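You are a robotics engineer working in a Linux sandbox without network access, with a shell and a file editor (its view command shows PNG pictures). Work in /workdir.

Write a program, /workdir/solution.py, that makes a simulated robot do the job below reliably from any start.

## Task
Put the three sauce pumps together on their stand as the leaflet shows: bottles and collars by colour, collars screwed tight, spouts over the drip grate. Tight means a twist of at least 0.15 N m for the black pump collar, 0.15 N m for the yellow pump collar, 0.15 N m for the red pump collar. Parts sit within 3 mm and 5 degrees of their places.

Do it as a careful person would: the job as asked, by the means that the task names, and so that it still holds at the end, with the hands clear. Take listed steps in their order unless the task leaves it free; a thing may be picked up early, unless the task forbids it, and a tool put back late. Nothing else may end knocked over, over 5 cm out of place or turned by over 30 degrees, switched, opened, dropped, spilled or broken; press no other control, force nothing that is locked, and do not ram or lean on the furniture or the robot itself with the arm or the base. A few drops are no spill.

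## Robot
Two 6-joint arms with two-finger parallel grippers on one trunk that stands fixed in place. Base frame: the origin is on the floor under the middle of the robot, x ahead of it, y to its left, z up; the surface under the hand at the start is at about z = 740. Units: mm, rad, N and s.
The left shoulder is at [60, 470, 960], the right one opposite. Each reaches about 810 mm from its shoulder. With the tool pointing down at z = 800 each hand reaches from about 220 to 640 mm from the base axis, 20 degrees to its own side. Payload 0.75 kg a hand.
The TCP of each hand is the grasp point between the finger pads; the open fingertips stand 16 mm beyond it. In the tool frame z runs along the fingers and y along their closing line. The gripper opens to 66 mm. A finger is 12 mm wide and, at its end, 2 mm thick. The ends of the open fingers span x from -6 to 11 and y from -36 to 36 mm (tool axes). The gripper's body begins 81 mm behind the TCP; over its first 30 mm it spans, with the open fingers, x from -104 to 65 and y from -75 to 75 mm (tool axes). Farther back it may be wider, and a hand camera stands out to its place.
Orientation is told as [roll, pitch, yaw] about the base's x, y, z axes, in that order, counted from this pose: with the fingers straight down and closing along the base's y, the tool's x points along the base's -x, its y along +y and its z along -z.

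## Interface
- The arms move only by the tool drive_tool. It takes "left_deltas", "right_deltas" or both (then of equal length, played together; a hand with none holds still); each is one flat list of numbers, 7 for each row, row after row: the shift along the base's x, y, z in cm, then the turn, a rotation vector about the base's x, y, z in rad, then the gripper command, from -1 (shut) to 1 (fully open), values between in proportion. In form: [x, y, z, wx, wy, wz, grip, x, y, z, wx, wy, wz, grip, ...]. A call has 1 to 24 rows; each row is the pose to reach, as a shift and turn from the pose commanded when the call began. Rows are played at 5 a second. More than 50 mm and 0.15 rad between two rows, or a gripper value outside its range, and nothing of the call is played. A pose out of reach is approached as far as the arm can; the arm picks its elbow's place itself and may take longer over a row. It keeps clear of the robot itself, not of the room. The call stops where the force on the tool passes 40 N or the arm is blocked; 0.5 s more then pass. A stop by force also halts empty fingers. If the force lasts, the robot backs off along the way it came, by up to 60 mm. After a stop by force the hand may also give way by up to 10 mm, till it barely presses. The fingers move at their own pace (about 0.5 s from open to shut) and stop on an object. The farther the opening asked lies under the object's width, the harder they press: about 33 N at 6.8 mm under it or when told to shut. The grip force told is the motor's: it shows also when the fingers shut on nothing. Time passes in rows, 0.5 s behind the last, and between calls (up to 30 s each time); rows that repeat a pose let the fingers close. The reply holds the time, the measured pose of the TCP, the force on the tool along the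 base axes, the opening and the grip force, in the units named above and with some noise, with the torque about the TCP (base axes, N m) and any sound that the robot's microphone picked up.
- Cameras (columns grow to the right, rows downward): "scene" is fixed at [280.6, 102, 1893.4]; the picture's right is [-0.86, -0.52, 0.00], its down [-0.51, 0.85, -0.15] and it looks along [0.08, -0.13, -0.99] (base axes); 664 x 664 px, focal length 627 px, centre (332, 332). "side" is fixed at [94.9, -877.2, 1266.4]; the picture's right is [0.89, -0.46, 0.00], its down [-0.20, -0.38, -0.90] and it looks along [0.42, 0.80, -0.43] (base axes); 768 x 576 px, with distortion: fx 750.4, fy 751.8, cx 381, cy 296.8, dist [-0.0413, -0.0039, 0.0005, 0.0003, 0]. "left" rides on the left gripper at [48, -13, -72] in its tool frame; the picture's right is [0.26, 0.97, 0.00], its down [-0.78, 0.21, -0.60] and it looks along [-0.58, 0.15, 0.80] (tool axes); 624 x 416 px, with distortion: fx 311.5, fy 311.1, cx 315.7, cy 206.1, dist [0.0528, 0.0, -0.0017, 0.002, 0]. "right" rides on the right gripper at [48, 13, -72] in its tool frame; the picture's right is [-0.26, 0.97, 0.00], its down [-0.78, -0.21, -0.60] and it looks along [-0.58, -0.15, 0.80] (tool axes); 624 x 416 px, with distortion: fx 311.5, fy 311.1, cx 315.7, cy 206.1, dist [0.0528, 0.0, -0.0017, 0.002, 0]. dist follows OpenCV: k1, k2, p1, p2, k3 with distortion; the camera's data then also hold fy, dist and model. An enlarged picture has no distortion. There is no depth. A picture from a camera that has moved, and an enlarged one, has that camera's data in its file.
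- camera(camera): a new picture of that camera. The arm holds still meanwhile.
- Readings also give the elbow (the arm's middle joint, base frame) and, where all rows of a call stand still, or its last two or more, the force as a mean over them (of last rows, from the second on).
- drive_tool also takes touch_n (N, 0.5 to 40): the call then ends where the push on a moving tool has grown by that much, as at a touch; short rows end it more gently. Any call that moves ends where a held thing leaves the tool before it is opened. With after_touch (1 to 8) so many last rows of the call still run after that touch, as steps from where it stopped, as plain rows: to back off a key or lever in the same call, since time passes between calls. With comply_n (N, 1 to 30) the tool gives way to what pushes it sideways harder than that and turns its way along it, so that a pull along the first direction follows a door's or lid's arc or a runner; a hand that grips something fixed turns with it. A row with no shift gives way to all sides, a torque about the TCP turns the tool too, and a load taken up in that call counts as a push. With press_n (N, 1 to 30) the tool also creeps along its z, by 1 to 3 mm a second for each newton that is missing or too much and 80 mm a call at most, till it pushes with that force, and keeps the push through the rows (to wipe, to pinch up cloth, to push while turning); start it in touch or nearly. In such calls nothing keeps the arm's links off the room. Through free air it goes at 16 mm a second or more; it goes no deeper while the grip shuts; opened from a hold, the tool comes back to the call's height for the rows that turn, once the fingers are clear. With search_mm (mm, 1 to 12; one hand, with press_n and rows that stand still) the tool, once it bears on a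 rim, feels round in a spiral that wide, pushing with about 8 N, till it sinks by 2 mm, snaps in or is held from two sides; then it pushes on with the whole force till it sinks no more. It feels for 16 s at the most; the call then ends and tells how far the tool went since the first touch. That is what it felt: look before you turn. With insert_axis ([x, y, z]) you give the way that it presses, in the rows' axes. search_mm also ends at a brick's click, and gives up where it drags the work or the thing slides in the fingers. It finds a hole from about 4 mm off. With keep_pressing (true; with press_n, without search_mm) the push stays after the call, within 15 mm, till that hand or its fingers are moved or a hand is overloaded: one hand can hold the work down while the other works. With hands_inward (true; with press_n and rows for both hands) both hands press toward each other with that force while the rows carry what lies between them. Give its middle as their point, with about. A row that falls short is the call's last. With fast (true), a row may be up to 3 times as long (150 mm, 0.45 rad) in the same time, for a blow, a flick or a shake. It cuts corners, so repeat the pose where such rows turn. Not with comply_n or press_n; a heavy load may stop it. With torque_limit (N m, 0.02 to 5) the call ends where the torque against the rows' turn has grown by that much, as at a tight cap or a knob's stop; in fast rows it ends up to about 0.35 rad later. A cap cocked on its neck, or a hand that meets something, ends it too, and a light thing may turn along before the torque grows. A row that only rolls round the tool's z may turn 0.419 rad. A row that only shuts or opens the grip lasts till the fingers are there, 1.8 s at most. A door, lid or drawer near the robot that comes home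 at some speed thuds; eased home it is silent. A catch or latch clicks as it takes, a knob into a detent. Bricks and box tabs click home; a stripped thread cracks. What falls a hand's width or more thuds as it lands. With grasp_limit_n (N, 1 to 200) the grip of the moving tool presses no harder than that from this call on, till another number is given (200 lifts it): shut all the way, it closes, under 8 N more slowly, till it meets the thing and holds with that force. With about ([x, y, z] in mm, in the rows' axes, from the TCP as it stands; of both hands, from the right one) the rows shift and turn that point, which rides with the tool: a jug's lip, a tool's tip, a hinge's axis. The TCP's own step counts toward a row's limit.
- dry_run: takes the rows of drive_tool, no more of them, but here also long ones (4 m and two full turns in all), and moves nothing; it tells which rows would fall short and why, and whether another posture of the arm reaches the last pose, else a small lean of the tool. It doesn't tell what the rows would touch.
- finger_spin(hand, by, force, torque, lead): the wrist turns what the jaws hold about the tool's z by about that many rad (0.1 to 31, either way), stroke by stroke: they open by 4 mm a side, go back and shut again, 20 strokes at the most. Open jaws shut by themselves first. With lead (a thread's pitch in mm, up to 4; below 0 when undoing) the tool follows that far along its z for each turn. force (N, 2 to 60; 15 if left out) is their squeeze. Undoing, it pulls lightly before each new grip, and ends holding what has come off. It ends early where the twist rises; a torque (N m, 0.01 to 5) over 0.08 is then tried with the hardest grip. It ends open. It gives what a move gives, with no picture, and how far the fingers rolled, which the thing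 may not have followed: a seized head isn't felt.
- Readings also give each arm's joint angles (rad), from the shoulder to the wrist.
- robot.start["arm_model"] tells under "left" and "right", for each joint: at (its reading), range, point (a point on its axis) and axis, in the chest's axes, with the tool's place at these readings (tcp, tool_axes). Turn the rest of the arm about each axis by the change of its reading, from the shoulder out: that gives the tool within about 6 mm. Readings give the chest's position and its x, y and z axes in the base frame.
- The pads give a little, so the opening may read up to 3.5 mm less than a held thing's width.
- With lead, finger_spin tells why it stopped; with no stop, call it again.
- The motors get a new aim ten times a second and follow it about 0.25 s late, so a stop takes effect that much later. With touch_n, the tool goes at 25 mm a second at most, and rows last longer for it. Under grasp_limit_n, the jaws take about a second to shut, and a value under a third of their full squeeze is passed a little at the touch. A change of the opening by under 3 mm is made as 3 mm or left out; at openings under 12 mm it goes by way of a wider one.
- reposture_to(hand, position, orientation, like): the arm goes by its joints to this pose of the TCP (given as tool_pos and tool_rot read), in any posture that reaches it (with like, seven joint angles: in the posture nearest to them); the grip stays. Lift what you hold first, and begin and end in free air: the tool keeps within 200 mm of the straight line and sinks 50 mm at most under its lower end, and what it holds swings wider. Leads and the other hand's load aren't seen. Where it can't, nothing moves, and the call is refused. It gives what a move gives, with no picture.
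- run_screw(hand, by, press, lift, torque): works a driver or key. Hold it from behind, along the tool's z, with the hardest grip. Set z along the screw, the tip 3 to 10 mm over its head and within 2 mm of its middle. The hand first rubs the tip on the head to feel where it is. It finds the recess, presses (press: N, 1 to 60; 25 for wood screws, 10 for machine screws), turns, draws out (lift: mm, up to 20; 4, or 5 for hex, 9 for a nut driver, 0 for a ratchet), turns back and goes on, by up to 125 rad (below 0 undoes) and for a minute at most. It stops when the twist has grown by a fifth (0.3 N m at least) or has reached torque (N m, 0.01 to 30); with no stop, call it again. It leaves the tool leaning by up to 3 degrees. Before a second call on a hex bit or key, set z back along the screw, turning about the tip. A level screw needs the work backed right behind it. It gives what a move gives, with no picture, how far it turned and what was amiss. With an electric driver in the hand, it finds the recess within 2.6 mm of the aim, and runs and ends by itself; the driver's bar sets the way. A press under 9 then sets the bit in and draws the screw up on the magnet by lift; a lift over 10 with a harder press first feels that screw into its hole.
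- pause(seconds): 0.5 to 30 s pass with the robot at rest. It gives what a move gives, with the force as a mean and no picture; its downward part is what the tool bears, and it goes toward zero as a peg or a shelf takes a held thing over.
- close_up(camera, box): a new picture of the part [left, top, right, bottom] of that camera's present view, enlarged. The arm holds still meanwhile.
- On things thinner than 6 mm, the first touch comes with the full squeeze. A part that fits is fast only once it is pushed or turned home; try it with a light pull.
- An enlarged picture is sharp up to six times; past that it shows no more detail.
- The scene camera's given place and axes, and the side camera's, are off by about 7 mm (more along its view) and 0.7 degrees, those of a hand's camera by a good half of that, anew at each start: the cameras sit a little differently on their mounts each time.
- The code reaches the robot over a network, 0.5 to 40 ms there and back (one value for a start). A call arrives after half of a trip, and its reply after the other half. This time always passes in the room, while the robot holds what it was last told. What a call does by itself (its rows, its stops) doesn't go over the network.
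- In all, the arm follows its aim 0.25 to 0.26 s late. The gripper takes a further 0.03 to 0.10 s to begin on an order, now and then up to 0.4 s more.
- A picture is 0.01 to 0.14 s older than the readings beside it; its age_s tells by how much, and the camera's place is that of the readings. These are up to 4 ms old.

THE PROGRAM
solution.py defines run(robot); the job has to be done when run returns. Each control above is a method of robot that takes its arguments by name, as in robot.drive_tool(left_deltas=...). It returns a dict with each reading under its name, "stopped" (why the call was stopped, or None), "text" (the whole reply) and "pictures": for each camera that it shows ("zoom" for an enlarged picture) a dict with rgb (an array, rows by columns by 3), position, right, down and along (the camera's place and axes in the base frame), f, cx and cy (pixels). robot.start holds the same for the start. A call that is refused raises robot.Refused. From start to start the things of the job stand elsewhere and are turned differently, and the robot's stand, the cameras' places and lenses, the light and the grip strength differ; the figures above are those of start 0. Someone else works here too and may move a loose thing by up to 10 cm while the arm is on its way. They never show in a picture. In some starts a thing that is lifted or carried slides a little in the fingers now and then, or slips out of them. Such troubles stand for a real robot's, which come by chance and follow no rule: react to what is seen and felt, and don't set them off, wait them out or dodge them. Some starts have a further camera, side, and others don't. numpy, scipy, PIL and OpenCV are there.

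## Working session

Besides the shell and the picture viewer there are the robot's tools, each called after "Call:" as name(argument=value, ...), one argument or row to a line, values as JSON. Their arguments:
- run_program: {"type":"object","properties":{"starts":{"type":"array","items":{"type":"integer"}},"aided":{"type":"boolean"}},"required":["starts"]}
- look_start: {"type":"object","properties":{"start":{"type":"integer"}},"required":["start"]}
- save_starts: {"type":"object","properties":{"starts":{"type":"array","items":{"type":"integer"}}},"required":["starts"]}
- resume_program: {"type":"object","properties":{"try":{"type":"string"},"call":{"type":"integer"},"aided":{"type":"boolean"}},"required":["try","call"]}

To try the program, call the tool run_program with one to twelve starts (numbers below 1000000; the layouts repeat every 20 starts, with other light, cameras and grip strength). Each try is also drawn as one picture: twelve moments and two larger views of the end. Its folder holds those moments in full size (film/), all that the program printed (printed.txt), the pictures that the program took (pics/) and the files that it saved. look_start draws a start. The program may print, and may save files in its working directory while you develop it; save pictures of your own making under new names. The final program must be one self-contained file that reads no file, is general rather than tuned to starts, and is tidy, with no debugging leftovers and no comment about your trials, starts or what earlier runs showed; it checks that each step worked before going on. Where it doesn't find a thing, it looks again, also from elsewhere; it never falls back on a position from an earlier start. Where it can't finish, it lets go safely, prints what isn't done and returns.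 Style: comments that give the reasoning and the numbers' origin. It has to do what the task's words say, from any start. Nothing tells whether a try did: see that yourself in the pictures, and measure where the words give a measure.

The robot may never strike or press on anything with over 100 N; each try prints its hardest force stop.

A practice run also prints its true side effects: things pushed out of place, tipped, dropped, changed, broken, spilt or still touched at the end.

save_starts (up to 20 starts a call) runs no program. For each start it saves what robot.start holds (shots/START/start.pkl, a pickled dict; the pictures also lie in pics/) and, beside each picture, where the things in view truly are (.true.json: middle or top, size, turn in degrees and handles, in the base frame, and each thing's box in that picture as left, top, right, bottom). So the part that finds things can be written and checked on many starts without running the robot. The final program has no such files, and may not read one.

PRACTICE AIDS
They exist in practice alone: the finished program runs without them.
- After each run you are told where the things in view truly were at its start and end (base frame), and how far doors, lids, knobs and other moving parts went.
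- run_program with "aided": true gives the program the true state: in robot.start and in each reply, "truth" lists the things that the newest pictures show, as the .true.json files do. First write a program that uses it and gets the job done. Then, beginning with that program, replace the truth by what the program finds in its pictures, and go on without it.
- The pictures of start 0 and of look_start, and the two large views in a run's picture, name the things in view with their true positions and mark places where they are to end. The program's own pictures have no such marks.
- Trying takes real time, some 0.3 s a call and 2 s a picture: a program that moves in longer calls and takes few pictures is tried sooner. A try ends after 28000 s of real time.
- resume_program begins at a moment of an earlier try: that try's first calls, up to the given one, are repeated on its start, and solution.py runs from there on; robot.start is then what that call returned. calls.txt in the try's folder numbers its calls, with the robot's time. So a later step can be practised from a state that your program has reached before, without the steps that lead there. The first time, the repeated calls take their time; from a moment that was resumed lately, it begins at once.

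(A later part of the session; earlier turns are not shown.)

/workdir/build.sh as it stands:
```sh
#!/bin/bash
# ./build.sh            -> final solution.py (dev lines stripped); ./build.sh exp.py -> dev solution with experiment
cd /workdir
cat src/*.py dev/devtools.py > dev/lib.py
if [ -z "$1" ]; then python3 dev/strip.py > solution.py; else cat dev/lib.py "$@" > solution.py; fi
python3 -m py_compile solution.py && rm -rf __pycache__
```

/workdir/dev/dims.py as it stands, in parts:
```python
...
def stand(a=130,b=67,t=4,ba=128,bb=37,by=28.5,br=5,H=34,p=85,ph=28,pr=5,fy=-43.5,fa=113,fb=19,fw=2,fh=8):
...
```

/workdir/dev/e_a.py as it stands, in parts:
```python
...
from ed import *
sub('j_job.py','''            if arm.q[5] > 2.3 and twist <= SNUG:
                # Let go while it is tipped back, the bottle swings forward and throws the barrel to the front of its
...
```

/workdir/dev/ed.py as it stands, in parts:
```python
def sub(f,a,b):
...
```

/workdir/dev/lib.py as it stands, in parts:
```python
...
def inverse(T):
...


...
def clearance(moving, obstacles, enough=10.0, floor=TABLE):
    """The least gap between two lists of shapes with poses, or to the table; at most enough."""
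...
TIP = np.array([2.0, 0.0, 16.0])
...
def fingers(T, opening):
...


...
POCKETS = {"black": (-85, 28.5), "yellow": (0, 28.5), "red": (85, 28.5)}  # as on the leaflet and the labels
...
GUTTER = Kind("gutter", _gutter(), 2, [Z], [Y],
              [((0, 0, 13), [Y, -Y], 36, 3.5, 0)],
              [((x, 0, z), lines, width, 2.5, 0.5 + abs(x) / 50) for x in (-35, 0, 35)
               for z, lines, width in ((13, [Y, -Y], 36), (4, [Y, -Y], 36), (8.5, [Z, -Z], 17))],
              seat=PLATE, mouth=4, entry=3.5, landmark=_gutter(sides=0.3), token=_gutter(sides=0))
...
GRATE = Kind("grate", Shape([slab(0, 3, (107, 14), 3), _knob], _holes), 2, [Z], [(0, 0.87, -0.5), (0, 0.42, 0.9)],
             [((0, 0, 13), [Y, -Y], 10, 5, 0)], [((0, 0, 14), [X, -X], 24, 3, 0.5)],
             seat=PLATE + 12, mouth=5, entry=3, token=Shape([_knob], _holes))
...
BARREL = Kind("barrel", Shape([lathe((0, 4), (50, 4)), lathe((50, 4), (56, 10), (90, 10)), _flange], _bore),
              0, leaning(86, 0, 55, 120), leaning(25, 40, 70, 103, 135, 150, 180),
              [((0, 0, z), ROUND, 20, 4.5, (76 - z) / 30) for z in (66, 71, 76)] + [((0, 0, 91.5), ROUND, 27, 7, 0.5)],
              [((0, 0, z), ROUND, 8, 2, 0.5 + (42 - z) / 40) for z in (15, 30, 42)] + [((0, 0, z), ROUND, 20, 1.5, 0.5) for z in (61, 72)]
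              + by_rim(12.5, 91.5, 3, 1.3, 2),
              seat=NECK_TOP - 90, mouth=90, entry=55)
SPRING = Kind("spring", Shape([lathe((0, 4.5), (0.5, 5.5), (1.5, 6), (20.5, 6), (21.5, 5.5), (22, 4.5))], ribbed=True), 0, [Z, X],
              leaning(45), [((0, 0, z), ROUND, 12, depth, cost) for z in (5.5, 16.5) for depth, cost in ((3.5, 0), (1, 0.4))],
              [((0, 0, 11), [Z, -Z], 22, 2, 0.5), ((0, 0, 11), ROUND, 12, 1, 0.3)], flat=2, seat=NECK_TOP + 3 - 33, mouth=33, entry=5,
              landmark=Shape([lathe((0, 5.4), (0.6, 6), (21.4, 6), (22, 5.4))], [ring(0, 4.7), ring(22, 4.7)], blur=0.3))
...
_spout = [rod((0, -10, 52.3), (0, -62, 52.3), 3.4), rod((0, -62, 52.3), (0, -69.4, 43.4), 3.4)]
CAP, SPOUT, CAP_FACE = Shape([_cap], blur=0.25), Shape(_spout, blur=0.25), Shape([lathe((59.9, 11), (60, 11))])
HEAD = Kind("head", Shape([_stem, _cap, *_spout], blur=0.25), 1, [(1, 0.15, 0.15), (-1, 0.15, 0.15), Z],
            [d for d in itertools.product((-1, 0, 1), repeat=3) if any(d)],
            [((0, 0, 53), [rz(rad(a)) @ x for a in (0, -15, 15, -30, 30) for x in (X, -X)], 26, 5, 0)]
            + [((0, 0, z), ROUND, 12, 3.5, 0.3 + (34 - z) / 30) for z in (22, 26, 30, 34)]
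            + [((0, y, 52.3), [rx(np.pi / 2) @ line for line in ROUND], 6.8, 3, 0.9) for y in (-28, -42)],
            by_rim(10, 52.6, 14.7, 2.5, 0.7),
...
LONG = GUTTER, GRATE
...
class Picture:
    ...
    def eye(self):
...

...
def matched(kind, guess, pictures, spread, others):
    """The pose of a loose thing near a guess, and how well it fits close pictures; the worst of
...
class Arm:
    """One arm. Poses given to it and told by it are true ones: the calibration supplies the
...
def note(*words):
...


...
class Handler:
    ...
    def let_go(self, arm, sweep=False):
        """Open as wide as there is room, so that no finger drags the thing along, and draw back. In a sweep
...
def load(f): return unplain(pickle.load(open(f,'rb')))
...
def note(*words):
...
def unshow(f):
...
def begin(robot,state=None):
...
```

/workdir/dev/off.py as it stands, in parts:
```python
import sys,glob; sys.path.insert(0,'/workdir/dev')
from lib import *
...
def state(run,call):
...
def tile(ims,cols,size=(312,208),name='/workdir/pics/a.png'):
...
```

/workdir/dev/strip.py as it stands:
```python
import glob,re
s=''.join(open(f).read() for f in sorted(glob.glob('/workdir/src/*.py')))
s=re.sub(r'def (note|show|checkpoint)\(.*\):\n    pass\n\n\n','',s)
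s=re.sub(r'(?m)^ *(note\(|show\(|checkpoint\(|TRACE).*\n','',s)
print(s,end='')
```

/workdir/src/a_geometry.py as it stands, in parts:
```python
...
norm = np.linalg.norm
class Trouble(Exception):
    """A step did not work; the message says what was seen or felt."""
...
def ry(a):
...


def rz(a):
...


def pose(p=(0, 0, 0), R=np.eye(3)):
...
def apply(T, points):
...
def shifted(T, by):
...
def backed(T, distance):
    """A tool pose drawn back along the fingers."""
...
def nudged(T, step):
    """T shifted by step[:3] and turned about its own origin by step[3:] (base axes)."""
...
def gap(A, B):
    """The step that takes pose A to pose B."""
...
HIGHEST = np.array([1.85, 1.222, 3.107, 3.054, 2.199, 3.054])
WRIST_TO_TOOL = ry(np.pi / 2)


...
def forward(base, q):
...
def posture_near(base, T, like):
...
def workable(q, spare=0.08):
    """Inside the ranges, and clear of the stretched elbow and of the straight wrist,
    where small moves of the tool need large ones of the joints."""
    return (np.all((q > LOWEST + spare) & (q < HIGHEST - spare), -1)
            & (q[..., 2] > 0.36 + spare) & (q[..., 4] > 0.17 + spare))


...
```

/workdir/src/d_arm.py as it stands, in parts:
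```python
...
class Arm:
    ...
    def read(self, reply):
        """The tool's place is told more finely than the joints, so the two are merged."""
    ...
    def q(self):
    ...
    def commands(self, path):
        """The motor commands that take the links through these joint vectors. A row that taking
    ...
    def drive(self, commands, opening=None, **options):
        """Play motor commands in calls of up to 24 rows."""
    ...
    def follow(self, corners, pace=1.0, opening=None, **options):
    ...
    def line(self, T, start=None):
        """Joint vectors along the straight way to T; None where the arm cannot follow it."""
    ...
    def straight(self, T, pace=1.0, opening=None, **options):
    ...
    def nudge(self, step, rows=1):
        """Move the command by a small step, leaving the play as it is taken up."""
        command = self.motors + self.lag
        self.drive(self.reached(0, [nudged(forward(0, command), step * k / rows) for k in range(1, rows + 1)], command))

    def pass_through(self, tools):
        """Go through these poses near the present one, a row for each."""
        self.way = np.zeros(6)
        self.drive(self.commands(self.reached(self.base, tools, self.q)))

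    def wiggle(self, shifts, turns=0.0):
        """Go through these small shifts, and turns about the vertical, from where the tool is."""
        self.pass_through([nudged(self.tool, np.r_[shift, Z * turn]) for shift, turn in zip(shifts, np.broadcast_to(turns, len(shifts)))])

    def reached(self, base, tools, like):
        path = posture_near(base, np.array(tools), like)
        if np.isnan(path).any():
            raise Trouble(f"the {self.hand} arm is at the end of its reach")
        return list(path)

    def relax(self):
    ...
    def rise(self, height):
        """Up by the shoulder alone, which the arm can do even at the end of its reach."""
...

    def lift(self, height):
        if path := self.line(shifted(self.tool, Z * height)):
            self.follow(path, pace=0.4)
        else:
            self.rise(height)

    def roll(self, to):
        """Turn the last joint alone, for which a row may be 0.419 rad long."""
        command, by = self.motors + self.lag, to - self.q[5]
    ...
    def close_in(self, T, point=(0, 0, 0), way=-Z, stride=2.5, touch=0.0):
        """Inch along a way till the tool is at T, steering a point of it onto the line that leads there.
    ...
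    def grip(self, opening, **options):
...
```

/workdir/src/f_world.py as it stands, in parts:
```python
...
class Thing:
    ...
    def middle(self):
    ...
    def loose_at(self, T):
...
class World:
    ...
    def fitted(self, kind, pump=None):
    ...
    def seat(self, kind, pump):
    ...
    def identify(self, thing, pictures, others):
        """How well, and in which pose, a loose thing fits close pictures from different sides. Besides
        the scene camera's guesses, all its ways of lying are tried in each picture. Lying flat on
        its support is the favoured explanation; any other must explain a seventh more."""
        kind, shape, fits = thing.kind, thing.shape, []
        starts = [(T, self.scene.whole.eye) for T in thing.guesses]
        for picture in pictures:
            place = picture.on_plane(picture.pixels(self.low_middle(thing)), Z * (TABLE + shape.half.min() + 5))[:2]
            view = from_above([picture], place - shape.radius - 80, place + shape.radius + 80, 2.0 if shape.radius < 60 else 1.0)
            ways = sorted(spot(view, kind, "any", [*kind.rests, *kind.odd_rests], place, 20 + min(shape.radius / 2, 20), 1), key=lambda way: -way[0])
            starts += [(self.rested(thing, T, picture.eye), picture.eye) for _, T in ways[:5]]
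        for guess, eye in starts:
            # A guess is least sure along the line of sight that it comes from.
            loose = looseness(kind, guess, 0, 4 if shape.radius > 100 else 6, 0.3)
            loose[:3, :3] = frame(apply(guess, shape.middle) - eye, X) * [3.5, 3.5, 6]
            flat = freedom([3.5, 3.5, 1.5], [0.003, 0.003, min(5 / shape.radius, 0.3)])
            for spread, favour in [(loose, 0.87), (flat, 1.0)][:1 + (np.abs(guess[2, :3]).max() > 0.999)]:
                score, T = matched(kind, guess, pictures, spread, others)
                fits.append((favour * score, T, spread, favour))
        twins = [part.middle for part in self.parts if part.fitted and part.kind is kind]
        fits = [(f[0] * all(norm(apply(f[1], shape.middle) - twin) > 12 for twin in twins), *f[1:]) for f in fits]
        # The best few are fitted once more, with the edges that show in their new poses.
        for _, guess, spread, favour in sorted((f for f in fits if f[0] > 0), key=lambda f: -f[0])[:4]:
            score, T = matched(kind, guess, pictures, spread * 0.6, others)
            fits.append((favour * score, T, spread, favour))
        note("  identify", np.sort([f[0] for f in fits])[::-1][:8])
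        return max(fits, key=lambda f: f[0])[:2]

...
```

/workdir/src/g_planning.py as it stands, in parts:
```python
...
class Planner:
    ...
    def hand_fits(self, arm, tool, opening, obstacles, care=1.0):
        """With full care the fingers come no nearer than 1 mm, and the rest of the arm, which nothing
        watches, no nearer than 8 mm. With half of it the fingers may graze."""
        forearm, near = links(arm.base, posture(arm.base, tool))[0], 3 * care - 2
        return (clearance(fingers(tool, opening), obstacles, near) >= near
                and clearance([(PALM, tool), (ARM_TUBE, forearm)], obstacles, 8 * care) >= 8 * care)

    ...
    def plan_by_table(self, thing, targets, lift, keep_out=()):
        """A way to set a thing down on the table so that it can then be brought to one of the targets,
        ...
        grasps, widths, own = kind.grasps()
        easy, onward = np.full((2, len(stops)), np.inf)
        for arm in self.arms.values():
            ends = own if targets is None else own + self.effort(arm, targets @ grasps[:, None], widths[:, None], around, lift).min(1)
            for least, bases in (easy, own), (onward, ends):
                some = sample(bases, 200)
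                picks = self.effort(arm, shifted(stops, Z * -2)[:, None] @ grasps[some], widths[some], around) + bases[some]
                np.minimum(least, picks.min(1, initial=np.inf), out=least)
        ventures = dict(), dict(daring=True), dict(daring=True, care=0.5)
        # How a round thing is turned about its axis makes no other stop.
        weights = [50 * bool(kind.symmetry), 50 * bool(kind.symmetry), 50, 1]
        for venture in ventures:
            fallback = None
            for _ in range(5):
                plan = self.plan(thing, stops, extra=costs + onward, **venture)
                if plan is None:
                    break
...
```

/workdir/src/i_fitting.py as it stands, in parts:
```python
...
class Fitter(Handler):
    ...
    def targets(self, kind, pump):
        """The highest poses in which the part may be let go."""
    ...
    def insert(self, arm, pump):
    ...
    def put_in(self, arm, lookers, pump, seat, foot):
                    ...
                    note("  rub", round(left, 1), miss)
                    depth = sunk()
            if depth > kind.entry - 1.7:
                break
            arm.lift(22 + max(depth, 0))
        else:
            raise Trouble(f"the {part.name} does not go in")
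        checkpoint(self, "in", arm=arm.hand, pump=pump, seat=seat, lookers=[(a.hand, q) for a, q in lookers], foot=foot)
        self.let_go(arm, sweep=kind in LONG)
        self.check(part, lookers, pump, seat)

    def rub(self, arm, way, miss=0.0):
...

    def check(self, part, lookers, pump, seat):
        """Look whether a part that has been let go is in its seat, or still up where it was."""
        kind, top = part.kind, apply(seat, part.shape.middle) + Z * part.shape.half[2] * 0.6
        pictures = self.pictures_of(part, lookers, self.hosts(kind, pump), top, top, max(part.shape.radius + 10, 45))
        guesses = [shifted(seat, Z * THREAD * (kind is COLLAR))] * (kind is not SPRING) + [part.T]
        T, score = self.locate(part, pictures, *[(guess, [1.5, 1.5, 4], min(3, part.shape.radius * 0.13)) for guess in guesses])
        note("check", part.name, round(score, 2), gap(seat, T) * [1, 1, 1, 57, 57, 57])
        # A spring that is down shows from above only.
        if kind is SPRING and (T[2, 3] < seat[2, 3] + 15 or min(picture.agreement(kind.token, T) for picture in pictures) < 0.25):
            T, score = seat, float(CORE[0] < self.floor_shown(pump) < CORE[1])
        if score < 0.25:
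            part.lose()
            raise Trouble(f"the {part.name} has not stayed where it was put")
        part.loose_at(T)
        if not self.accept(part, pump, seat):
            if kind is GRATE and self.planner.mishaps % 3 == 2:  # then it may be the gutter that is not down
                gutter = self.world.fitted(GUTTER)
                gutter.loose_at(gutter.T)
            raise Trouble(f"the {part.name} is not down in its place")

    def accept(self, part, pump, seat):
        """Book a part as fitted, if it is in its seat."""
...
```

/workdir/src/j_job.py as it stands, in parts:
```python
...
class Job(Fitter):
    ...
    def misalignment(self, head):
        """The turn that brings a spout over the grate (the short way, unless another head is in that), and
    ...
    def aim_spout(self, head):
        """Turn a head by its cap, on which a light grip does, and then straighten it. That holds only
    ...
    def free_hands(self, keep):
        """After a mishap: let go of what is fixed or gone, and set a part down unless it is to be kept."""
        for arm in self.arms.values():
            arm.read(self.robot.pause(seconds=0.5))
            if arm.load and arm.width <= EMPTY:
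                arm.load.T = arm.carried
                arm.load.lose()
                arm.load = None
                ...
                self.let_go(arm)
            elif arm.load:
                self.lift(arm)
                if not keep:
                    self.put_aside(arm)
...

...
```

```bash
cd /workdir; cat > dev/e_b.py <<'EOF'
import sys; sys.path.insert(0,'/workdir/dev')
from ed import *
sub('g_planning.py','''ventures = dict(), dict(daring=True), dict(daring=True, care=0.5)''','''ventures = [dict(), *[dict(daring=True, care=care) for care in (1.0, 0.5, 0.2)]]''')
sub('g_planning.py','''With half of it the fingers may graze."""''','''With half of it or less the fingers may graze."""''')
sub('d_arm.py','''    def pass_through(self, tools):
        """Go through these poses near the present one, a row for each."""
        self.way = np.zeros(6)
        self.drive(self.commands(self.reached(self.base, tools, self.q)))

    def wiggle(self, shifts, turns=0.0):
        """Go through these small shifts, and turns about the vertical, from where the tool is."""
        self.pass_through([nudged(self.tool, np.r_[shift, Z * turn]) for shift, turn in zip(shifts, np.broadcast_to(turns, len(shifts)))])

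    def reached(self, base, tools, like):
        path = posture_near(base, np.array(tools), like)
        if np.isnan(path).any():
            raise Trouble(f"the {self.hand} arm is at the end of its reach")
        return list(path)
''','''    def wiggle(self, shifts, turns=0.0):
        """Go through these small shifts, and turns about the vertical, from where the tool is. Those that
        would stretch the elbow are left out: there its friction reads as a force that stops the arm."""
        tools = [nudged(self.tool, np.r_[shift, Z * turn]) for shift, turn in zip(shifts, np.broadcast_to(turns, len(shifts)))]
        self.way = np.zeros(6)
        self.drive(self.commands([q for q in posture_near(self.base, np.array(tools), self.q) if q[2] > BENT]))
''')
sub('d_arm.py','''        self.drive(self.reached(0, [nudged(forward(0, command), step * k / rows) for k in range(1, rows + 1)], command))
''','''        path = posture_near(0, np.array([nudged(forward(0, command), step * k / rows) for k in range(1, rows + 1)]), command)
        self.drive([q for q in path if q[2] > BENT - 0.05])
''')
sub('a_geometry.py','''WRIST_TO_TOOL = ry(np.pi / 2)
''','''BENT = 0.36  # the elbow is kept above this; at 0.2 the arm is straight
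WRIST_TO_TOOL = ry(np.pi / 2)
''')
sub('a_geometry.py','(q[..., 2] > 0.36 + spare)','(q[..., 2] > BENT + spare)')
sub('d_arm.py','''    def lift(self, height):
        if path := self.line(shifted(self.tool, Z * height)):
            self.follow(path, pace=0.4)
        else:
            self.rise(height)
''','''    def lift(self, height):
        """Straight up if it can; else by the shoulder, and then an elbow that is stretched is bent."""
        if path := self.line(shifted(self.tool, Z * height)):
            self.follow(path, pace=0.4)
        else:
            self.rise(height)
            self.follow([self.q + max(BENT + 0.15 - self.q[2], 0) * np.array([0, -0.6, 1, 0, -0.4, 0])], pace=0.4)
''')
sub('j_job.py','''                self.lift(arm)
                if not keep:''','''                if clearance([(arm.load.shape, arm.carried)], self.world.shapes(arm.load), 35) < 35:
                    self.lift(arm)
                if not keep:''')
sub('i_fitting.py','''        self.let_go(arm, sweep=kind in LONG)
        self.check(part, lookers, pump, seat)
''','''        self.let_go(arm, sweep=kind in LONG)
        self.see_home(arm, part, lookers, pump, seat)
''')
sub('i_fitting.py','''    def check(self, part, lookers, pump, seat):
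''','''    def see_home(self, arm, part, lookers, pump, seat):
        """Check a part that has been let go. A long one that is nearly in is shoved, three times at most."""
        for shoves in range(4):
            if self.check(part, lookers, pump, seat):
                return
            miss = gap(part.T, seat)
            if part.kind not in LONG or shoves == 3 or norm(miss[:3]) > 14 or norm(miss[3:]) > 0.3:
                break
            self.shove(arm, part, seat)
        if part.kind is GRATE and self.planner.mishaps % 3 == 2:  # then it may be the gutter that is not down
            gutter = self.world.fitted(GUTTER)
            gutter.loose_at(gutter.T)
        raise Trouble(f"the {part.name} is not down in its place")

    def shove(self, arm, part, seat):
        """Take a long part lightly where it was let go, and slide it to its place and 2.5 mm on toward
        its low end, so that the high end comes off the rim. A pitch of 0.02 rad tells that end for sure."""
        far = (seat - part.T)[:3, 3] @ seat[:3, 0] - 2.5 * np.clip(part.T[2, 0] / 0.02, -1, 1)
        tool = pose(part.T[:3, 3], seat[:3, :3]) @ arm.grasp
        arm.straight(backed(tool, 14), pace=0.4)
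        arm.close_in(tool, TIP, tool[:3, 2], stride=3)
        arm.grip(0, grasp_limit_n=5)
        arm.close_in(shifted(arm.tool, far * seat[:3, 0]), way=np.copysign(1, far) * seat[:3, 0], stride=2, touch=3)
        note("  shoved", round(far, 1), arm.width, gap(tool, arm.tool)[:3] @ seat[:3, :3])
        arm.load = part
        self.let_go(arm, sweep=True)

    def check(self, part, lookers, pump, seat):
''')
sub('i_fitting.py','''        if not self.accept(part, pump, seat):
            if kind is GRATE and self.planner.mishaps % 3 == 2:  # then it may be the gutter that is not down
                gutter = self.world.fitted(GUTTER)
                gutter.loose_at(gutter.T)
            raise Trouble(f"the {part.name} is not down in its place")
''','''        return self.accept(part, pump, seat)
''')
sub('f_world.py','''        twins = [part.middle''','''        if kind is SPRING:  # it is nearly as wide as long, so its place is found sooner than its axis
            best = max(fits, key=lambda f: f[0])[1]
            for R in np.eye(3), *[rz(a) @ ry(np.pi / 2) for a in np.arange(4) * np.pi / 4]:
                score, T = matched(kind, pose(apply(best, shape.middle), R) @ pose(-shape.middle), pictures, flat, others)
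                fits.append((score, T, flat, 1.0))
        twins = [part.middle''')
EOF
python3 dev/e_b.py; grep -n "pass_through\|reached(" src/*.py
cat > dev/j2.py <<'EOF'
import glob
def run(robot):
    run_,call=open('/workdir/dev/resume.txt').read().split()[:2]
    f=sorted(glob.glob(f'/workdir/runs/{run_}/state/{int(call):04d}_*.pkl'))[0]
    job,e=begin(robot,f); A=job.arms
    H=[job.world.fitted(HEAD,p) for p in POCKETS]
    def all_(tag):
        note('---',tag)
        for h in H[:2]: job.misalignment(h)
    def wait(s):
        for a in A.values(): a.read(job.robot.pause(seconds=s/2))
    try:
        job.aim_spout(H[0]); wait(40); all_('waited')
        job.aim_spout(H[1]); all_('after yellow'); wait(40); all_('waited')
        job.aim_spout(H[0]); all_('after black'); wait(40); all_('waited')
    except Trouble as t: note('GIVEUP',t)
EOF
./build.sh dev/j2.py; cd dev; cat > t12.py <<'EOF'
from off import *
import time
lib.note=lambda *a:print(*[np.round(x,2) if isinstance(x,np.ndarray) else x for x in a])
for call in 667,690:
    job,_=state('058_start143',call); w=job.world
    pics,shapes,world=unshow(f'/workdir/runs/058_start143/show/{call:04d}_look.pkl')
    T0=shapes[0][1]; m=apply(T0,SPRING.shape.middle)
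    s=min((p for p in w.parts if p.kind is SPRING and p.T is not None),key=lambda p:norm(p.middle-m))
    print(call,'was',m.round(),T0[:3,2].round(2),'scene',s.middle.round())
    t=time.time(); sc,T=w.identify(s,pics,w.shapes(s)); print(sc,apply(T,SPRING.shape.middle).round(),T[:3,2].round(2),time.time()-t)
job,_=state('058_start153',623)
w=job.world; P=job.planner
b=[p for p in w.parts if p.kind is BARREL and not p.fitted][0]
b.T=shifted(b.T,np.array([672.5,-125,753])-b.middle)
for P.mishaps in 0,1:
    t=time.time(); pl=P.plan_by_table(b,job.targets(BARREL,'red'),75)
    print(time.time()-t,pl and (pl.grasp[:3,3].round(),(b.T@pl.entry)[:3,:3].round(2),pl.opening,pl.cost,pl.target[:3,3].round()))
EOF
nohup python3 t12.py > t12.out 2>&1 &
```

```text
(no output)
```

Call:
resume_program(
  try="058_start150",
  call=1379,
  aided=true,
)

```text
start 150: the program ran to its end; ended at 2282 s after 201 calls; force stops 0; side effects: none; picture: runs/060_start150/film.png
truly, at the start (base frame, mm): sauce stand middle [437.0, 41.0, 757.0], turned -125.0 degrees; black sauce bottle middle [597.0, 331.0, 799.0], turned 86.0 degrees; pump barrel middle [607.0, -383.0, 757.0], turned 180.0 degrees; pump spring middle [437.0, -298.0, 759.0], turned -129.0 degrees; pump head middle [466.0, -178.0, 777.0], turned -89.0 degrees; yellow sauce bottle middle [619.0, 212.0, 799.0], turned 134.0 degrees; pump barrel middle [596.0, -261.0, 757.0], turned 175.0 degrees; pump spring middle [349.0, -324.0, 759.0], turned -84.0 degrees; pump head middle [449.0, -231.0, 755.0], turned -141.0 degrees; red sauce bottle middle [545.0, 448.0, 799.0], turned 103.0 degrees; pump barrel middle [649.0, -214.0, 753.0], turned 135.0 degrees; pump spring middle [300.0, -324.0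, 751.0], turned -9.0 degrees; pump head middle [464.0, -421.0, 751.0], turned -39.0 degrees; drip gutter middle [422.0, 407.0, 756.0], turned -89.0 degrees; drip grate middle [343.0, 340.0, 758.0], turned -90.0 degrees; black pump collar middle [430.0, 243.0, 760.0], turned 20.0 degrees
truly, at the end (base frame, mm): sauce stand middle [385.0, 49.0, 757.0], turned -125.0 degrees; black sauce bottle middle [457.0, 103.0, 797.0], turned 55.0 degrees; pump head middle [431.0, 119.0, 869.0], turned -123.0 degrees; yellow sauce bottle middle [408.0, 32.0, 797.0], turned 145.0 degrees; pump head middle [384.0, 51.0, 867.0], turned -127.0 degrees; red sauce bottle middle [360.0, -38.0, 797.0], turned 55.0 degrees; pump head middle [335.0, -21.0, 868.0], turned -124.0 degrees; drip gutter middle [349.0, 72.0, 754.0], turned -125.0 degrees; drip grate middle [348.0, 72.0, 767.0], turned -125.0 degrees; black pump collar middle [457.0, 103.0, 849.0], turned -9.0 degrees; yellow pump collar middle [408.0, 32.0, 849.0], turned -138.0 degrees; red pump collar middle [360.0, -38.0, 849.0], turned 11.0 degrees; green sauce lid middle [400.0, -755.0, 752.0], turned -90.0 degrees
```

```bash
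cd /workdir; cat dev/t12.out; grep -v "register\|locate\|resync" runs/060_start150/log.txt | cut -c1-200
```

```text
667 was [ 430. -345.  759.] [ 0. -0.  1.] scene [ 430. -344.  755.]
  identify [0.12 0.12 0.12 0.12 0.12 0.12 0.11 0.11]
0.12387113486805945 [ 430. -345.  759.] [ 0. -0.  1.] 7.989111661911011
690 was [ 394. -307.  751.] [-0.2  -0.61  0.76] scene [ 430. -344.  755.]
  identify [0.07 0.03 0.03 0.03 0.03 0.03 0.03 0.03]
0.06641667591687507 [ 425. -324.  763.] [-0.77  0.63  0.  ] 3.619518995285034
4.853155851364136 (array([-2., 12., 53.]), array([[-0.82, -0.26,  0.51],
       [-0.13,  0.95,  0.29],
       [-0.56,  0.17, -0.81]]), np.float64(46.17351023462888), np.float64(5.818237009787115), array([ 487., -449.,  749.]))
2.5566892623901367 (array([-2., 13., 37.]), array([[-0.85, -0.02,  0.53],
       [ 0.08,  0.98,  0.16],
       [-0.52,  0.17, -0.83]]), np.float64(13.412905894593923), np.float64(7.908150855356901), array([ 537., -449.,  749.]))
[1380 t1959 c1] check head spout black 0.57 0.7 6.8 [6.59 1.57] TRUE [([-85.1, -2.2, 127.0], -1.0, 6), ([-1.1, -2.0, 127.0], -2.0, 6), ([86.6, -1.6, 128.0], 1.0, 3)]
[1383 t1966 c2]   cap 0.68 [2.4] 0.0 False
[1398 t1978 c2]   pushed -20.0 [ 0.31 -0.07 -0.08] 14.5
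[1410 t1987 c2]   centred [ 0.43 -0.19  0.97] 8.6
[1415 t1996 c2] check head spout black 0.59 -1.2 4.4 [4.34 0.79] TRUE [([-84.3, -1.7, 129.0], 1.0, 3), ([-1.1, -2.0, 127.0], -2.0, 6), ([86.0, -0.8, 128.0], 1.0, 3)]
[1419 t2003 c3]   cap 0.67 [2.97] 0.0 False
[1434 t2016 c3]   pushed -20.0 [ 0.15 -0.07  0.51] 13.9
[1446 t2025 c3]   centred [ 0.83 -0.39  0.68] 9.6
[1451 t2034 c4] check head spout black 0.58 -1.5 3.7 [3.7  0.23] TRUE [([-84.3, -1.7, 129.0], 2.0, 2), ([-1.1, -2.0, 127.0], -2.0, 6), ([86.0, -0.8, 128.0], 1.0, 3)]
[1455 t2041 c4]   cap 0.7 [2.94] 0.0 False
[1470 t2054 c4]   pushed -20.0 [-0.09  0.01 -0.16] 14.5
[1483 t2064 c4]   centred [ 1.39 -0.48  0.7 ] 7.9
[1488 t2073 c5] check head spout black 0.56 -0.8 3.4 [3.3  0.93] TRUE [([-84.5, -3.0, 129.0], 1.0, 3), ([-1.1, -2.0, 127.0], -3.0, 6), ([86.0, -0.8, 128.0], 1.0, 3)]
[1490 t2114 c5] --- waited
[1491 t2114 c5] check head spout black 0.56 -0.8 3.5 [3.33 0.96] TRUE [([-84.5, -3.0, 129.0], 1.0, 3), ([-1.1, -2.0, 127.0], -3.0, 6), ([86.0, -0.8, 128.0], 1.0, 3)]
[1492 t2114 c6] check head spout yellow 0.55 3.2 6.0 [ 6.03 -0.16] TRUE [([-84.5, -3.0, 129.0], 1.0, 3), ([-1.1, -2.0, 127.0], -3.0, 6), ([86.0, -0.8, 128.0], 1.0, 3)]
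[1493 t2114 c6] check head spout yellow 0.55 3.2 6.0 [ 6.03 -0.15] TRUE [([-84.5, -3.0, 129.0], 1.0, 3), ([-1.1, -2.0, 127.0], -3.0, 6), ([86.0, -0.8, 128.0], 1.0, 3)]
[1497 t2124 c7]   cap 0.71 [-0.06] 0.04 False
[1511 t2135 c7]   pushed -19.5 [ 0.18 -0.4  -0.02] 13.9
[1523 t2144 c7]   centred [-0.29 -0.25  0.62] 9.2
[1528 t2154 c8] check head spout yellow 0.56 1.9 2.5 [ 2.5  -0.29] TRUE [([-84.5, -3.0, 127.0], 0.0, 6), ([-0.2, -1.4, 129.0], -2.0, 2), ([86.0, -0.8, 128.0], 1.0, 3)]
[1528 t2154 c8] --- after yellow
[1529 t2154 c8] check head spout black 0.55 -0.5 8.5 [8.4  1.45] TRUE [([-84.5, -3.0, 127.0], 0.0, 6), ([-0.2, -1.4, 129.0], -2.0, 2), ([86.0, -0.8, 128.0], 1.0, 3)]
[1530 t2154 c9] check head spout yellow 0.54 1.9 2.2 [2.15 0.6 ] TRUE [([-84.5, -3.0, 127.0], 0.0, 6), ([-0.2, -1.4, 129.0], -2.0, 2), ([86.0, -0.8, 128.0], 1.0, 3)]
[1532 t2197 c9] --- waited
[1533 t2197 c10] check head spout black 0.56 -0.5 6.7 [6.51 1.49] TRUE [([-84.5, -3.0, 127.0], 0.0, 6), ([-0.2, -1.4, 129.0], -2.0, 2), ([86.0, -0.8, 128.0], 1.0, 3)]
[1534 t2197 c10] check head spout yellow 0.55 1.9 2.4 [ 2.37 -0.07] TRUE [([-84.5, -3.0, 127.0], 0.0, 6), ([-0.2, -1.4, 129.0], -2.0, 2), ([86.0, -0.8, 128.0], 1.0, 3)]
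[1535 t2197 c11] check head spout black 0.57 -0.5 6.7 [6.5  1.49] TRUE [([-84.5, -3.0, 127.0], 0.0, 6), ([-0.2, -1.4, 129.0], -2.0, 2), ([86.0, -0.8, 128.0], 1.0, 3)]
[1539 t2206 c11]   cap 0.56 [-3.19] 0.0 False
[1556 t2220 c11]   pushed -20.0 [0.04 0.44 0.12] 14.5
[1569 t2230 c12]   centred [-0.17 -0.03 -0.11] 8.9
[1574 t2239 c12] check head spout black 0.58 -1.7 2.6 [2.53 0.6 ] TRUE [([-83.7, -2.5, 129.0], 2.0, 2), ([-1.1, -2.0, 127.0], -2.0, 6), ([86.0, -0.8, 128.0], 1.0, 3)]
[1574 t2239 c12] --- after black
[1575 t2239 c13] check head spout black 0.59 -1.7 2.6 [2.53 0.61] TRUE [([-83.7, -2.5, 129.0], 2.0, 2), ([-1.1, -2.0, 127.0], -2.0, 6), ([86.0, -0.8, 128.0], 1.0, 3)]
[1576 t2239 c13] check head spout yellow 0.55 2.6 6.5 [ 6.36 -1.08] TRUE [([-83.7, -2.5, 129.0], 2.0, 2), ([-1.1, -2.0, 127.0], -2.0, 6), ([86.0, -0.8, 128.0], 1.0, 3)]
[1578 t2282 c13] --- waited
[1579 t2282 c14] check head spout black 0.59 -1.7 2.6 [2.53 0.59] TRUE [([-83.7, -2.5, 129.0], 2.0, 2), ([-1.1, -2.0, 127.0], -2.0, 6), ([86.0, -0.8, 128.0], 1.0, 3)]
[1580 t2282 c15] check head spout yellow 0.55 2.6 6.0 [ 5.98 -0.17] TRUE [([-83.7, -2.5, 129.0], 2.0, 2), ([-1.1, -2.0, 127.0], -2.0, 6), ([86.0, -0.8, 128.0], 1.0, 3)]
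```

```bash
cd /workdir; cat dev/devtools.py; sed -n 118,150p runs/060_start150/trace.txt | cut -c1-220; cd dev; cat > t13.py <<'EOF'
from off import *
ims=[]
for c in 1491,1529,1533:
    (P,),s,w=unshow(f'/workdir/runs/060_start150/show/{c}_spout.pkl'); ims.append(P.rgb)
print(ims[0].shape)
a,b,c=[i.astype(int) for i in ims]
tile([np.uint8(b),np.uint8(c),np.uint8(np.clip(128+3*(b-c),0,255))],3,(560,560))
EOF
python3 t13.py
```

```text
# ---- dev only ----
import pickle, time, os, sys
class Rec:
    """Wraps the robot: logs calls, times and truth."""
    def __init__(self, robot):
        self._r=robot; self.start=robot.start; self.Refused=robot.Refused; self.n=0; self.log=open('trace.txt','a'); self.t=robot.start.get('t',0); self.truth=robot.start.get('truth')
    def __getattr__(self,name):
        f=getattr(self._r,name)
        def call(**kw):
            self.n+=1
            r=f(**kw)
            self.t=r.get('t',self.t)
            if r.get('truth'): self.truth=r['truth']
            extra=[l for l in r['text'].split('\n') if not l.startswith(('left_','right_','t:','chest','left joints allow','right joints allow'))]
            opts={k:(v if not k.endswith('deltas') else len(v)//7) for k,v in kw.items() if k not in('box','like','orientation')}
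            hs=[h for h in SIDE if h+'_deltas' in kw or kw.get('hand')==h]
            st=' '.join(f"{h[0]}:{r[h+'_tool_pos']} F{r[h+'_wrist_force']} w{r[h+'_width']}" for h in hs if h+'_tool_pos' in r)
            self.log.write(f"#{self.n} t{self.t} {name} {opts} {st} {r['stopped'] or ''} {extra if name not in ('camera','close_up') else ''}\n"); self.log.flush()
            return r
        return call
def plain(o):
    if isinstance(o,Picture): return {'__pic__':{k:plain(v) for k,v in o.__dict__.items() if k in ('T','focal','centre','rgb','size','motors','tool','hand','width','hands')}}
    if isinstance(o,dict): return {k:plain(v) for k,v in o.items()}
    if isinstance(o,(list,tuple)): return [plain(v) for v in o]
    return o
def unplain(o):
    if isinstance(o,dict) and '__pic__' in o:
        p=Picture.__new__(Picture); p.__dict__.update(o['__pic__']); p.blockers=[]; p.stripes={}; p.known=[]; p.covered=[]; p.white=None
        if hasattr(p,'K'): p.focal=p.K[0,0]; p.centre=p.K[:2,2]-.5+(.5*p.focal/311.5 if hasattr(p,'hand') else 0)
        if hasattr(p,'tool'): p.blockers=fingers(p.tool,p.width)
        return p
    if isinstance(o,dict): return {k:unplain(v) for k,v in o.items()}
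    if isinstance(o,list): return [unplain(v) for v in o]
    return o
def save(name,obj):
    pickle.dump(plain(obj),open(name+'.pkl','wb'))
def load(f): return unplain(pickle.load(open(f,'rb')))
def cal_state(scene,arms): return dict(scene=scene.whole.T,**{h:(a.offsets,a.mount,a.told_mount) for h,a in arms.items()})
np.set_printoptions(precision=2,suppress=True,linewidth=170)

_log=None; _shown=0; _robot=None
def note(*words):
    global _log
    if _log is None: _log=open('log.txt','a')
    print(f"[{_robot.n if _robot else 0} t{_robot.t if _robot else 0:.0f} c{time.process_time():.0f}]",*words,file=_log,flush=True)
def drawn(P,items,count=900):
    im=np.uint8(255*(P.rgb/255)**.8)
    for k,(s,T) in enumerate(items):
        pts,_=P.outline(s,T,[o for j,o in enumerate(items) if j!=k],count if k==0 else count//2)
        for u in P.pixels(pts): im[int(np.clip(round(u[1]),0,im.shape[0]-1)),int(np.clip(round(u[0]),0,im.shape[1]-1))]=(0,255,0) if k==0 else (0,200,255)
    return im
def show(name,pictures,shapes):
    global _shown
    _shown+=1; os.makedirs('show',exist_ok=True); tag=f'show/{_robot.n if _robot else 0:04d}_{name}'
    cv2.imwrite(tag+'.jpg',np.hstack([drawn(P,shapes) for P in pictures])[:,:,::-1],[cv2.IMWRITE_JPEG_QUALITY,90])
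    pickle.dump(dict(pics=[(cv2.imencode('.png',P.rgb)[1],P.focal,P.centre,P.T,[(ALLSHAPES.index(s),T) for s,T in P.blockers]) for P in pictures],
                     shapes=[(ALLSHAPES.index(s),T) for s,T in shapes if s in ALLSHAPES],
                     world=[(ALLSHAPES.index(s),T) for s,T in _robot.job.world.shapes()] if _robot else []),open(tag+'.pkl','wb'))
KINDS=[STAND,GUTTER,GRATE,BOTTLE,BARREL,SPRING,COLLAR,HEAD,BOARD,RACK,LEAFLET]
ALLSHAPES=[k.shape for k in KINDS]+FINGERS+[PALM,ARM_TUBE]+[k.landmark for k in KINDS]+[FLANGE]
def unshow(f):
    d=pickle.load(open(f,'rb')); g=lambda l:[(ALLSHAPES[i],T) for i,T in l]
    return [Picture(cv2.imdecode(b,1),f,c,T,g(bl)) for b,f,c,T,bl in d['pics']],g(d['shapes']),g(d['world'])
def checkpoint(job,name,**extra):
    w=job.world; os.makedirs('state',exist_ok=True)
    arms={h:{k:(w.things.index(v) if isinstance(v,Thing) else v) for k,v in a.__dict__.items() if k not in('robot','lens','reply')} for h,a in job.arms.items()}
    things=[{k:(bool(v) if k=='view' else v) for k,v in t.__dict__.items() if k not in('kind','shape')} for t in w.things]
    lens={h:(a.lens.focal,a.lens.centre,a.lens.size) for h,a in job.arms.items()}
    W=job.scene.whole
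    pickle.dump(dict(arms=arms,things=things,lens=lens,front=w.front,scene=(W.focal,W.centre,W.size,W.T),extra=extra,truth=_robot.truth),open(f'state/{_robot.n:04d}_{name}.pkl','wb'))
    note('CHECKPOINT',name,_robot.n)
def restore(robot,f):
    d=pickle.load(open(f,'rb')); job=Job.__new__(Job); job.robot=robot
    blank=lambda f,c,size,T: Picture(np.zeros((size[1],size[0],3),np.uint8),f,c,T)
    job.scene=SceneCamera.__new__(SceneCamera); job.scene.robot=robot; job.scene.whole=blank(*d['scene'])
    job.world=w=World(job.scene,d['things'][0]['T']); w.front=d['front']; w.stood=d['things'][1]['T']
    for t,s in zip(w.things,d['things']):
        t.__dict__.update({k:v for k,v in s.items() if k!='tint'})
        if 'turned' not in s:
            t.done=t.fitted and (t.kind is not HEAD or s.get('done',False))
            if not s.get('view'): t.score=0
    job.arms={}
    for h,s in d['arms'].items():
        a=job.arms[h]=Arm.__new__(Arm); a.__dict__.update(s); a.robot=robot; a.sure=s.get('sure',False); a.way=s.get('way',np.zeros(6)); a.held=s.get('held',0.0); a.lens=blank(*d['lens'][h],np.eye(4))
        a.reply=robot.start if robot else {'t':0}
        a.load=None if a.load is None else w.things[a.load]
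    job.planner=Planner(w,job.arms)
    return job,d['extra']
def begin(robot,state=None):
    global _robot
    _robot=robot=Rec(robot)
    if state:
        robot.n=int(os.path.basename(state)[:4]); job,extra=restore(robot,state)
    else: job,extra=Job(robot),{}
    robot.job=job
    return job,extra

_note=note
def verdict(job):
    r=job.robot.camera(camera='scene')
    if r.get('truth'): pickle.dump(r['truth'],open('end.pkl','wb'))
def note(*words):
    if words and words[0]=='TROUBLE':
        import traceback
        if not isinstance(words[2],Trouble): words+=(traceback.format_exc(),)
        else: words+=([f.name for f in traceback.extract_tb(words[2].__traceback__)][1:],)
    if words and words[0] in('sight','check') and _robot and _robot.truth:
        w=_robot.job.world; t={}
        S=[i for i in _robot.truth if i['name']=='sauce stand']
        key=words[1].split()[-1]
        if S: _robot.S=S[0]
        S=getattr(_robot,'S',None)
        if S:
            near=[i for i in _robot.truth if key in i['name'] and norm(np.subtract(i['centre'],S['centre'])[:2])<150]
            words+=('TRUE',[(np.round(rz(-rad(S['yaw']))@(np.subtract(i['centre'],[*S['centre'][:2],740])),1).tolist(),i['yaw']-S['yaw'],i['tilt']) for i in near],)
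    _note(*words)
#1497 t2123.6 close_up {'camera': 'left'}   
#1498 t2125.3 drive_tool {'left_deltas': 5} l:[383.0, 44.2, 921.2] F[12.6, -16.1, 0.5] w25.7  []
#1499 t2126.3 drive_tool {'left_deltas': 2} l:[382.7, 45.0, 918.3] F[0.1, -1.3, 3.3] w25.7  []
#1500 t2127.0 drive_tool {'left_deltas': 1} l:[382.3, 45.3, 914.7] F[1.7, -1.3, 3.8] w25.7  []
#1501 t2127.8 drive_tool {'left_deltas': 1} l:[382.9, 45.0, 911.2] F[1.1, -2.0, 5.0] w25.7  []
#1502 t2128.5 drive_tool {'left_deltas': 1} l:[383.3, 44.6, 906.3] F[1.4, -3.6, 3.9] w25.7  []
#1503 t2129.2 drive_tool {'left_deltas': 1} l:[382.9, 45.9, 902.0] F[1.3, -3.6, 3.8] w25.7  []
#1504 t2130.0 drive_tool {'left_deltas': 1} l:[382.9, 45.6, 895.9] F[-5.5, 7.4, 1.5] w25.7  []
#1505 t2130.9 drive_tool {'left_deltas': 1} l:[383.0, 45.8, 895.4] F[-2.0, 2.5, 1.7] w13.9  []
#1506 t2131.7 drive_tool {'left_deltas': 1} l:[385.2, 43.7, 898.9] F[-10.7, 13.4, -0.5] w13.9  []
#1507 t2132.4 drive_tool {'left_deltas': 1} l:[386.8, 41.9, 897.9] F[-10.5, 13.7, -1.5] w13.9  []
#1508 t2133.1 drive_tool {'left_deltas': 1} l:[389.7, 40.0, 897.7] F[-11.9, 14.0, -1.2] w13.9  []
#1509 t2133.9 drive_tool {'left_deltas': 1} l:[392.3, 38.7, 897.0] F[-11.0, 14.0, -1.9] w13.9  []
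#1510 t2134.6 drive_tool {'left_deltas': 1} l:[394.5, 36.6, 897.7] F[-11.4, 14.6, -1.4] w13.9  []
#1511 t2135.3 drive_tool {'left_deltas': 1} l:[396.8, 35.3, 897.0] F[-12.7, 14.5, -0.7] w13.9  []
#1512 t2136.3 drive_tool {'left_deltas': 2} l:[396.2, 35.7, 895.6] F[13.0, -15.6, -0.8] w13.9  []
#1513 t2137.0 drive_tool {'left_deltas': 1} l:[395.1, 37.3, 895.8] F[13.2, -17.2, -1.1] w13.9  []
#1514 t2137.8 drive_tool {'left_deltas': 1} l:[393.5, 37.8, 896.3] F[14.2, -16.6, 0.1] w13.9  []
#1515 t2138.5 drive_tool {'left_deltas': 1} l:[392.0, 38.9, 897.5] F[13.2, -17.0, 0.7] w13.9  []
#1516 t2139.2 drive_tool {'left_deltas': 1} l:[391.1, 39.2, 897.9] F[12.4, -16.5, -0.7] w13.9  []
#1517 t2140.0 drive_tool {'left_deltas': 1} l:[389.7, 40.4, 897.0] F[12.6, -16.6, -0.6] w13.9  []
#1518 t2140.7 drive_tool {'left_deltas': 1} l:[385.3, 43.9, 897.4] F[12.8, -16.1, -0.4] w13.9  []
#1519 t2141.5 drive_tool {'left_deltas': 1} l:[379.8, 47.3, 897.9] F[11.4, -15.6, -0.7] w13.9  []
#1520 t2142.3 drive_tool {'left_deltas': 1} l:[374.3, 50.6, 897.2] F[11.1, -15.6, -0.6] w13.9  []
#1521 t2143.0 drive_tool {'left_deltas': 1} l:[369.1, 54.2, 897.0] F[11.3, -15.2, -1.0] w13.9  []
#1522 t2143.8 drive_tool {'left_deltas': 1} l:[368.6, 55.2, 897.7] F[11.3, -14.0, -0.4] w13.9  []
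#1523 t2144.5 drive_tool {'left_deltas': 1} l:[368.4, 55.4, 897.8] F[1.9, -2.3, -4.0] w9.2  []
#1524 t2145.9 drive_tool {'left_deltas': 1, 'grasp_limit_n': 200} l:[368.0, 55.3, 898.0] F[2.0, -2.0, -4.7] w50.5  []
#1525 t2147.3 drive_tool {'left_deltas': 4} l:[369.0, 53.1, 923.8] F[6.5, -9.4, -2.6] w50.5  []
#1526 t2152.7 drive_tool {'left_deltas': 24} l:[166.9, 710.4, 1066.4] F[3.4, 8.1, 3.7] w50.5  []
#1527 t2153.8 drive_tool {'left_deltas': 3} l:[127.6, 704.1, 1067.2] F[3.8, 8.1, 3.3] w50.5  []
#1528 t2153.8 close_up {'camera': 'scene'}   
#1529 t2153.8 close_up {'camera': 'scene'}   
(664, 664, 3)
```

View /workdir/pics/a.png

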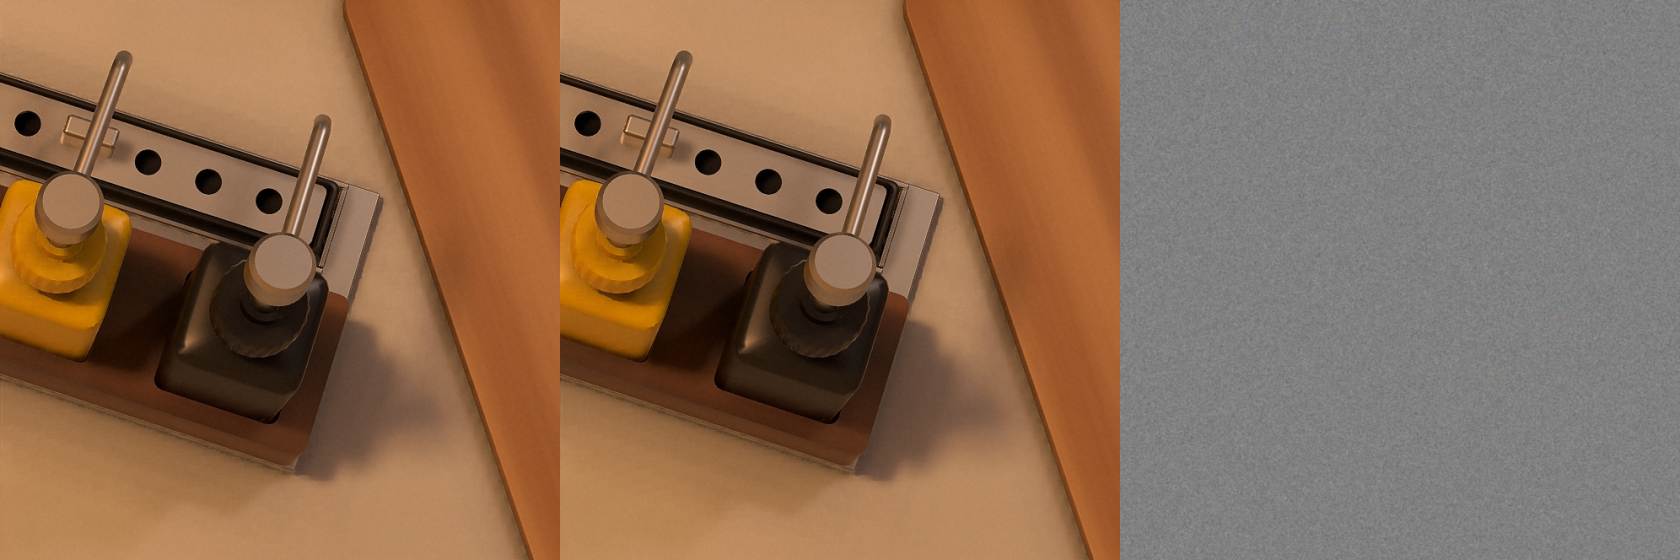

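```bash
cd /workdir; cat > dev/j2.py <<'EOF'
import glob
def run(robot):
    run_,call=open('/workdir/dev/resume.txt').read().split()[:2]
    f=sorted(glob.glob(f'/workdir/runs/{run_}/state/{int(call):04d}_*.pkl'))[0]
    job,e=begin(robot,f); A=job.arms
    H=[job.world.fitted(HEAD,p) for p in POCKETS]
    S=job.world.stand.T; old=Arm.played; cur={}
    def played(self,reply,last):
        old(self,reply,last)
        t=reply.get('truth') or []
        f=lambda key:[(round(float(apply(inverse(S),i['centre'])[0])/85),i['tilt'],i['centre'][2]-860) for i in t if key in i['name']]
        note('   T',apply(inverse(S),apply(self.tool,TIP)).round(1),self.width,sorted(f('head')),[b[1] for b in sorted(f('bottle'))])
    Arm.played=played
    def go(h,push,hold,centre):
        def st(arm,seat):
            R, back = arm.tool[:3, :3], seat[:3, 1]
            at=lambda y,z=45: pose(apply(seat, [0, y, z]) - R @ TIP, R)
            touch = next(y for y in np.arange(-35, 0, 0.5) if clearance(fingers(at(y), 14), [(CAP, seat)], 1) <= 0)
            arm.straight(at(touch - 9, 68), pace=0.4, opening=20)
            arm.close_in(at(touch - 9), TIP, stride=5)
            arm.grip(14); note('PUSH',push)
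            arm.follow([posture_near(arm.base,at(touch-7),arm.q)])
            ys=[-3,push-1.5,push,push,push-1.5,push-3,-5,-7] if not hold else [-3,push,push]
            arm.drive(arm.commands([posture_near(arm.base,at(touch+y),arm.q) for y in ys]))
            if hold:
                for _ in range(hold): arm.drive([arm.motors+arm.lag]*12)
                arm.drive(arm.commands([posture_near(arm.base,at(touch+y),arm.q) for y in (-4,-7)]))
            raise StopIteration(arm)
        job.straighten=st
        global aligned
        aligned=lambda *a:False
        try: job.aim_spout(h)
        except StopIteration as s:
            arm=s.args[0]; arm.grip(26); arm.rise(30)
    try:
        go(H[0],3,0,0); go(H[1],3,0,0); go(H[2],-2,4,0); go(H[0],1,0,0); go(H[1],1,0,0)
        for h in H: job.misalignment(h)
    except Trouble as t: note('GIVEUP',t)
EOF
./build.sh dev/j2.py
```

```text
(no output)
```

Call:
resume_program(
  try="058_start150",
  call=1379,
  aided=true,
)

```text
start 150: the program ran to its end; ended at 2102 s after 97 calls; force stops 0; side effects: none; picture: runs/061_start150/film.png
truly, at the start (base frame, mm): sauce stand middle [437.0, 41.0, 757.0], turned -125.0 degrees; black sauce bottle middle [597.0, 331.0, 799.0], turned 86.0 degrees; pump barrel middle [607.0, -383.0, 757.0], turned 180.0 degrees; pump spring middle [437.0, -298.0, 759.0], turned -129.0 degrees; pump head middle [466.0, -178.0, 777.0], turned -89.0 degrees; yellow sauce bottle middle [619.0, 212.0, 799.0], turned 134.0 degrees; pump barrel middle [596.0, -261.0, 757.0], turned 175.0 degrees; pump spring middle [349.0, -324.0, 759.0], turned -84.0 degrees; pump head middle [449.0, -231.0, 755.0], turned -141.0 degrees; red sauce bottle middle [545.0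, 448.0, 799.0], turned 103.0 degrees; pump barrel middle [649.0, -214.0, 753.0], turned 135.0 degrees; pump spring middle [300.0, -324.0, 751.0], turned -9.0 degrees; pump head middle [464.0, -421.0, 751.0], turned -39.0 degrees; drip gutter middle [422.0, 407.0, 756.0], turned -89.0 degrees; drip grate middle [343.0, 340.0, 758.0], turned -90.0 degrees; black pump collar middle [430.0, 243.0, 760.0], turned 20.0 degrees
truly, at the end (base frame, mm): sauce stand middle [385.0, 49.0, 757.0], turned -125.0 degrees; black sauce bottle middle [457.0, 102.0, 797.0], turned 55.0 degrees; pump head middle [431.0, 118.0, 868.0], turned -122.0 degrees; yellow sauce bottle middle [408.0, 33.0, 797.0], turned 145.0 degrees; pump head middle [384.0, 51.0, 868.0], turned -126.0 degrees; red sauce bottle middle [360.0, -38.0, 797.0], turned 55.0 degrees; pump head middle [335.0, -20.0, 868.0], turned -124.0 degrees; drip gutter middle [349.0, 72.0, 754.0], turned -125.0 degrees; drip grate middle [348.0, 72.0, 767.0], turned -125.0 degrees; black pump collar middle [457.0, 102.0, 849.0], turned -9.0 degrees; yellow pump collar middle [408.0, 33.0, 849.0], turned -138.0 degrees; red pump collar middle [360.0, -38.0, 849.0], turned 11.0 degrees; green sauce lid middle [400.0, -755.0, 752.0], turned -90.0 degrees
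```

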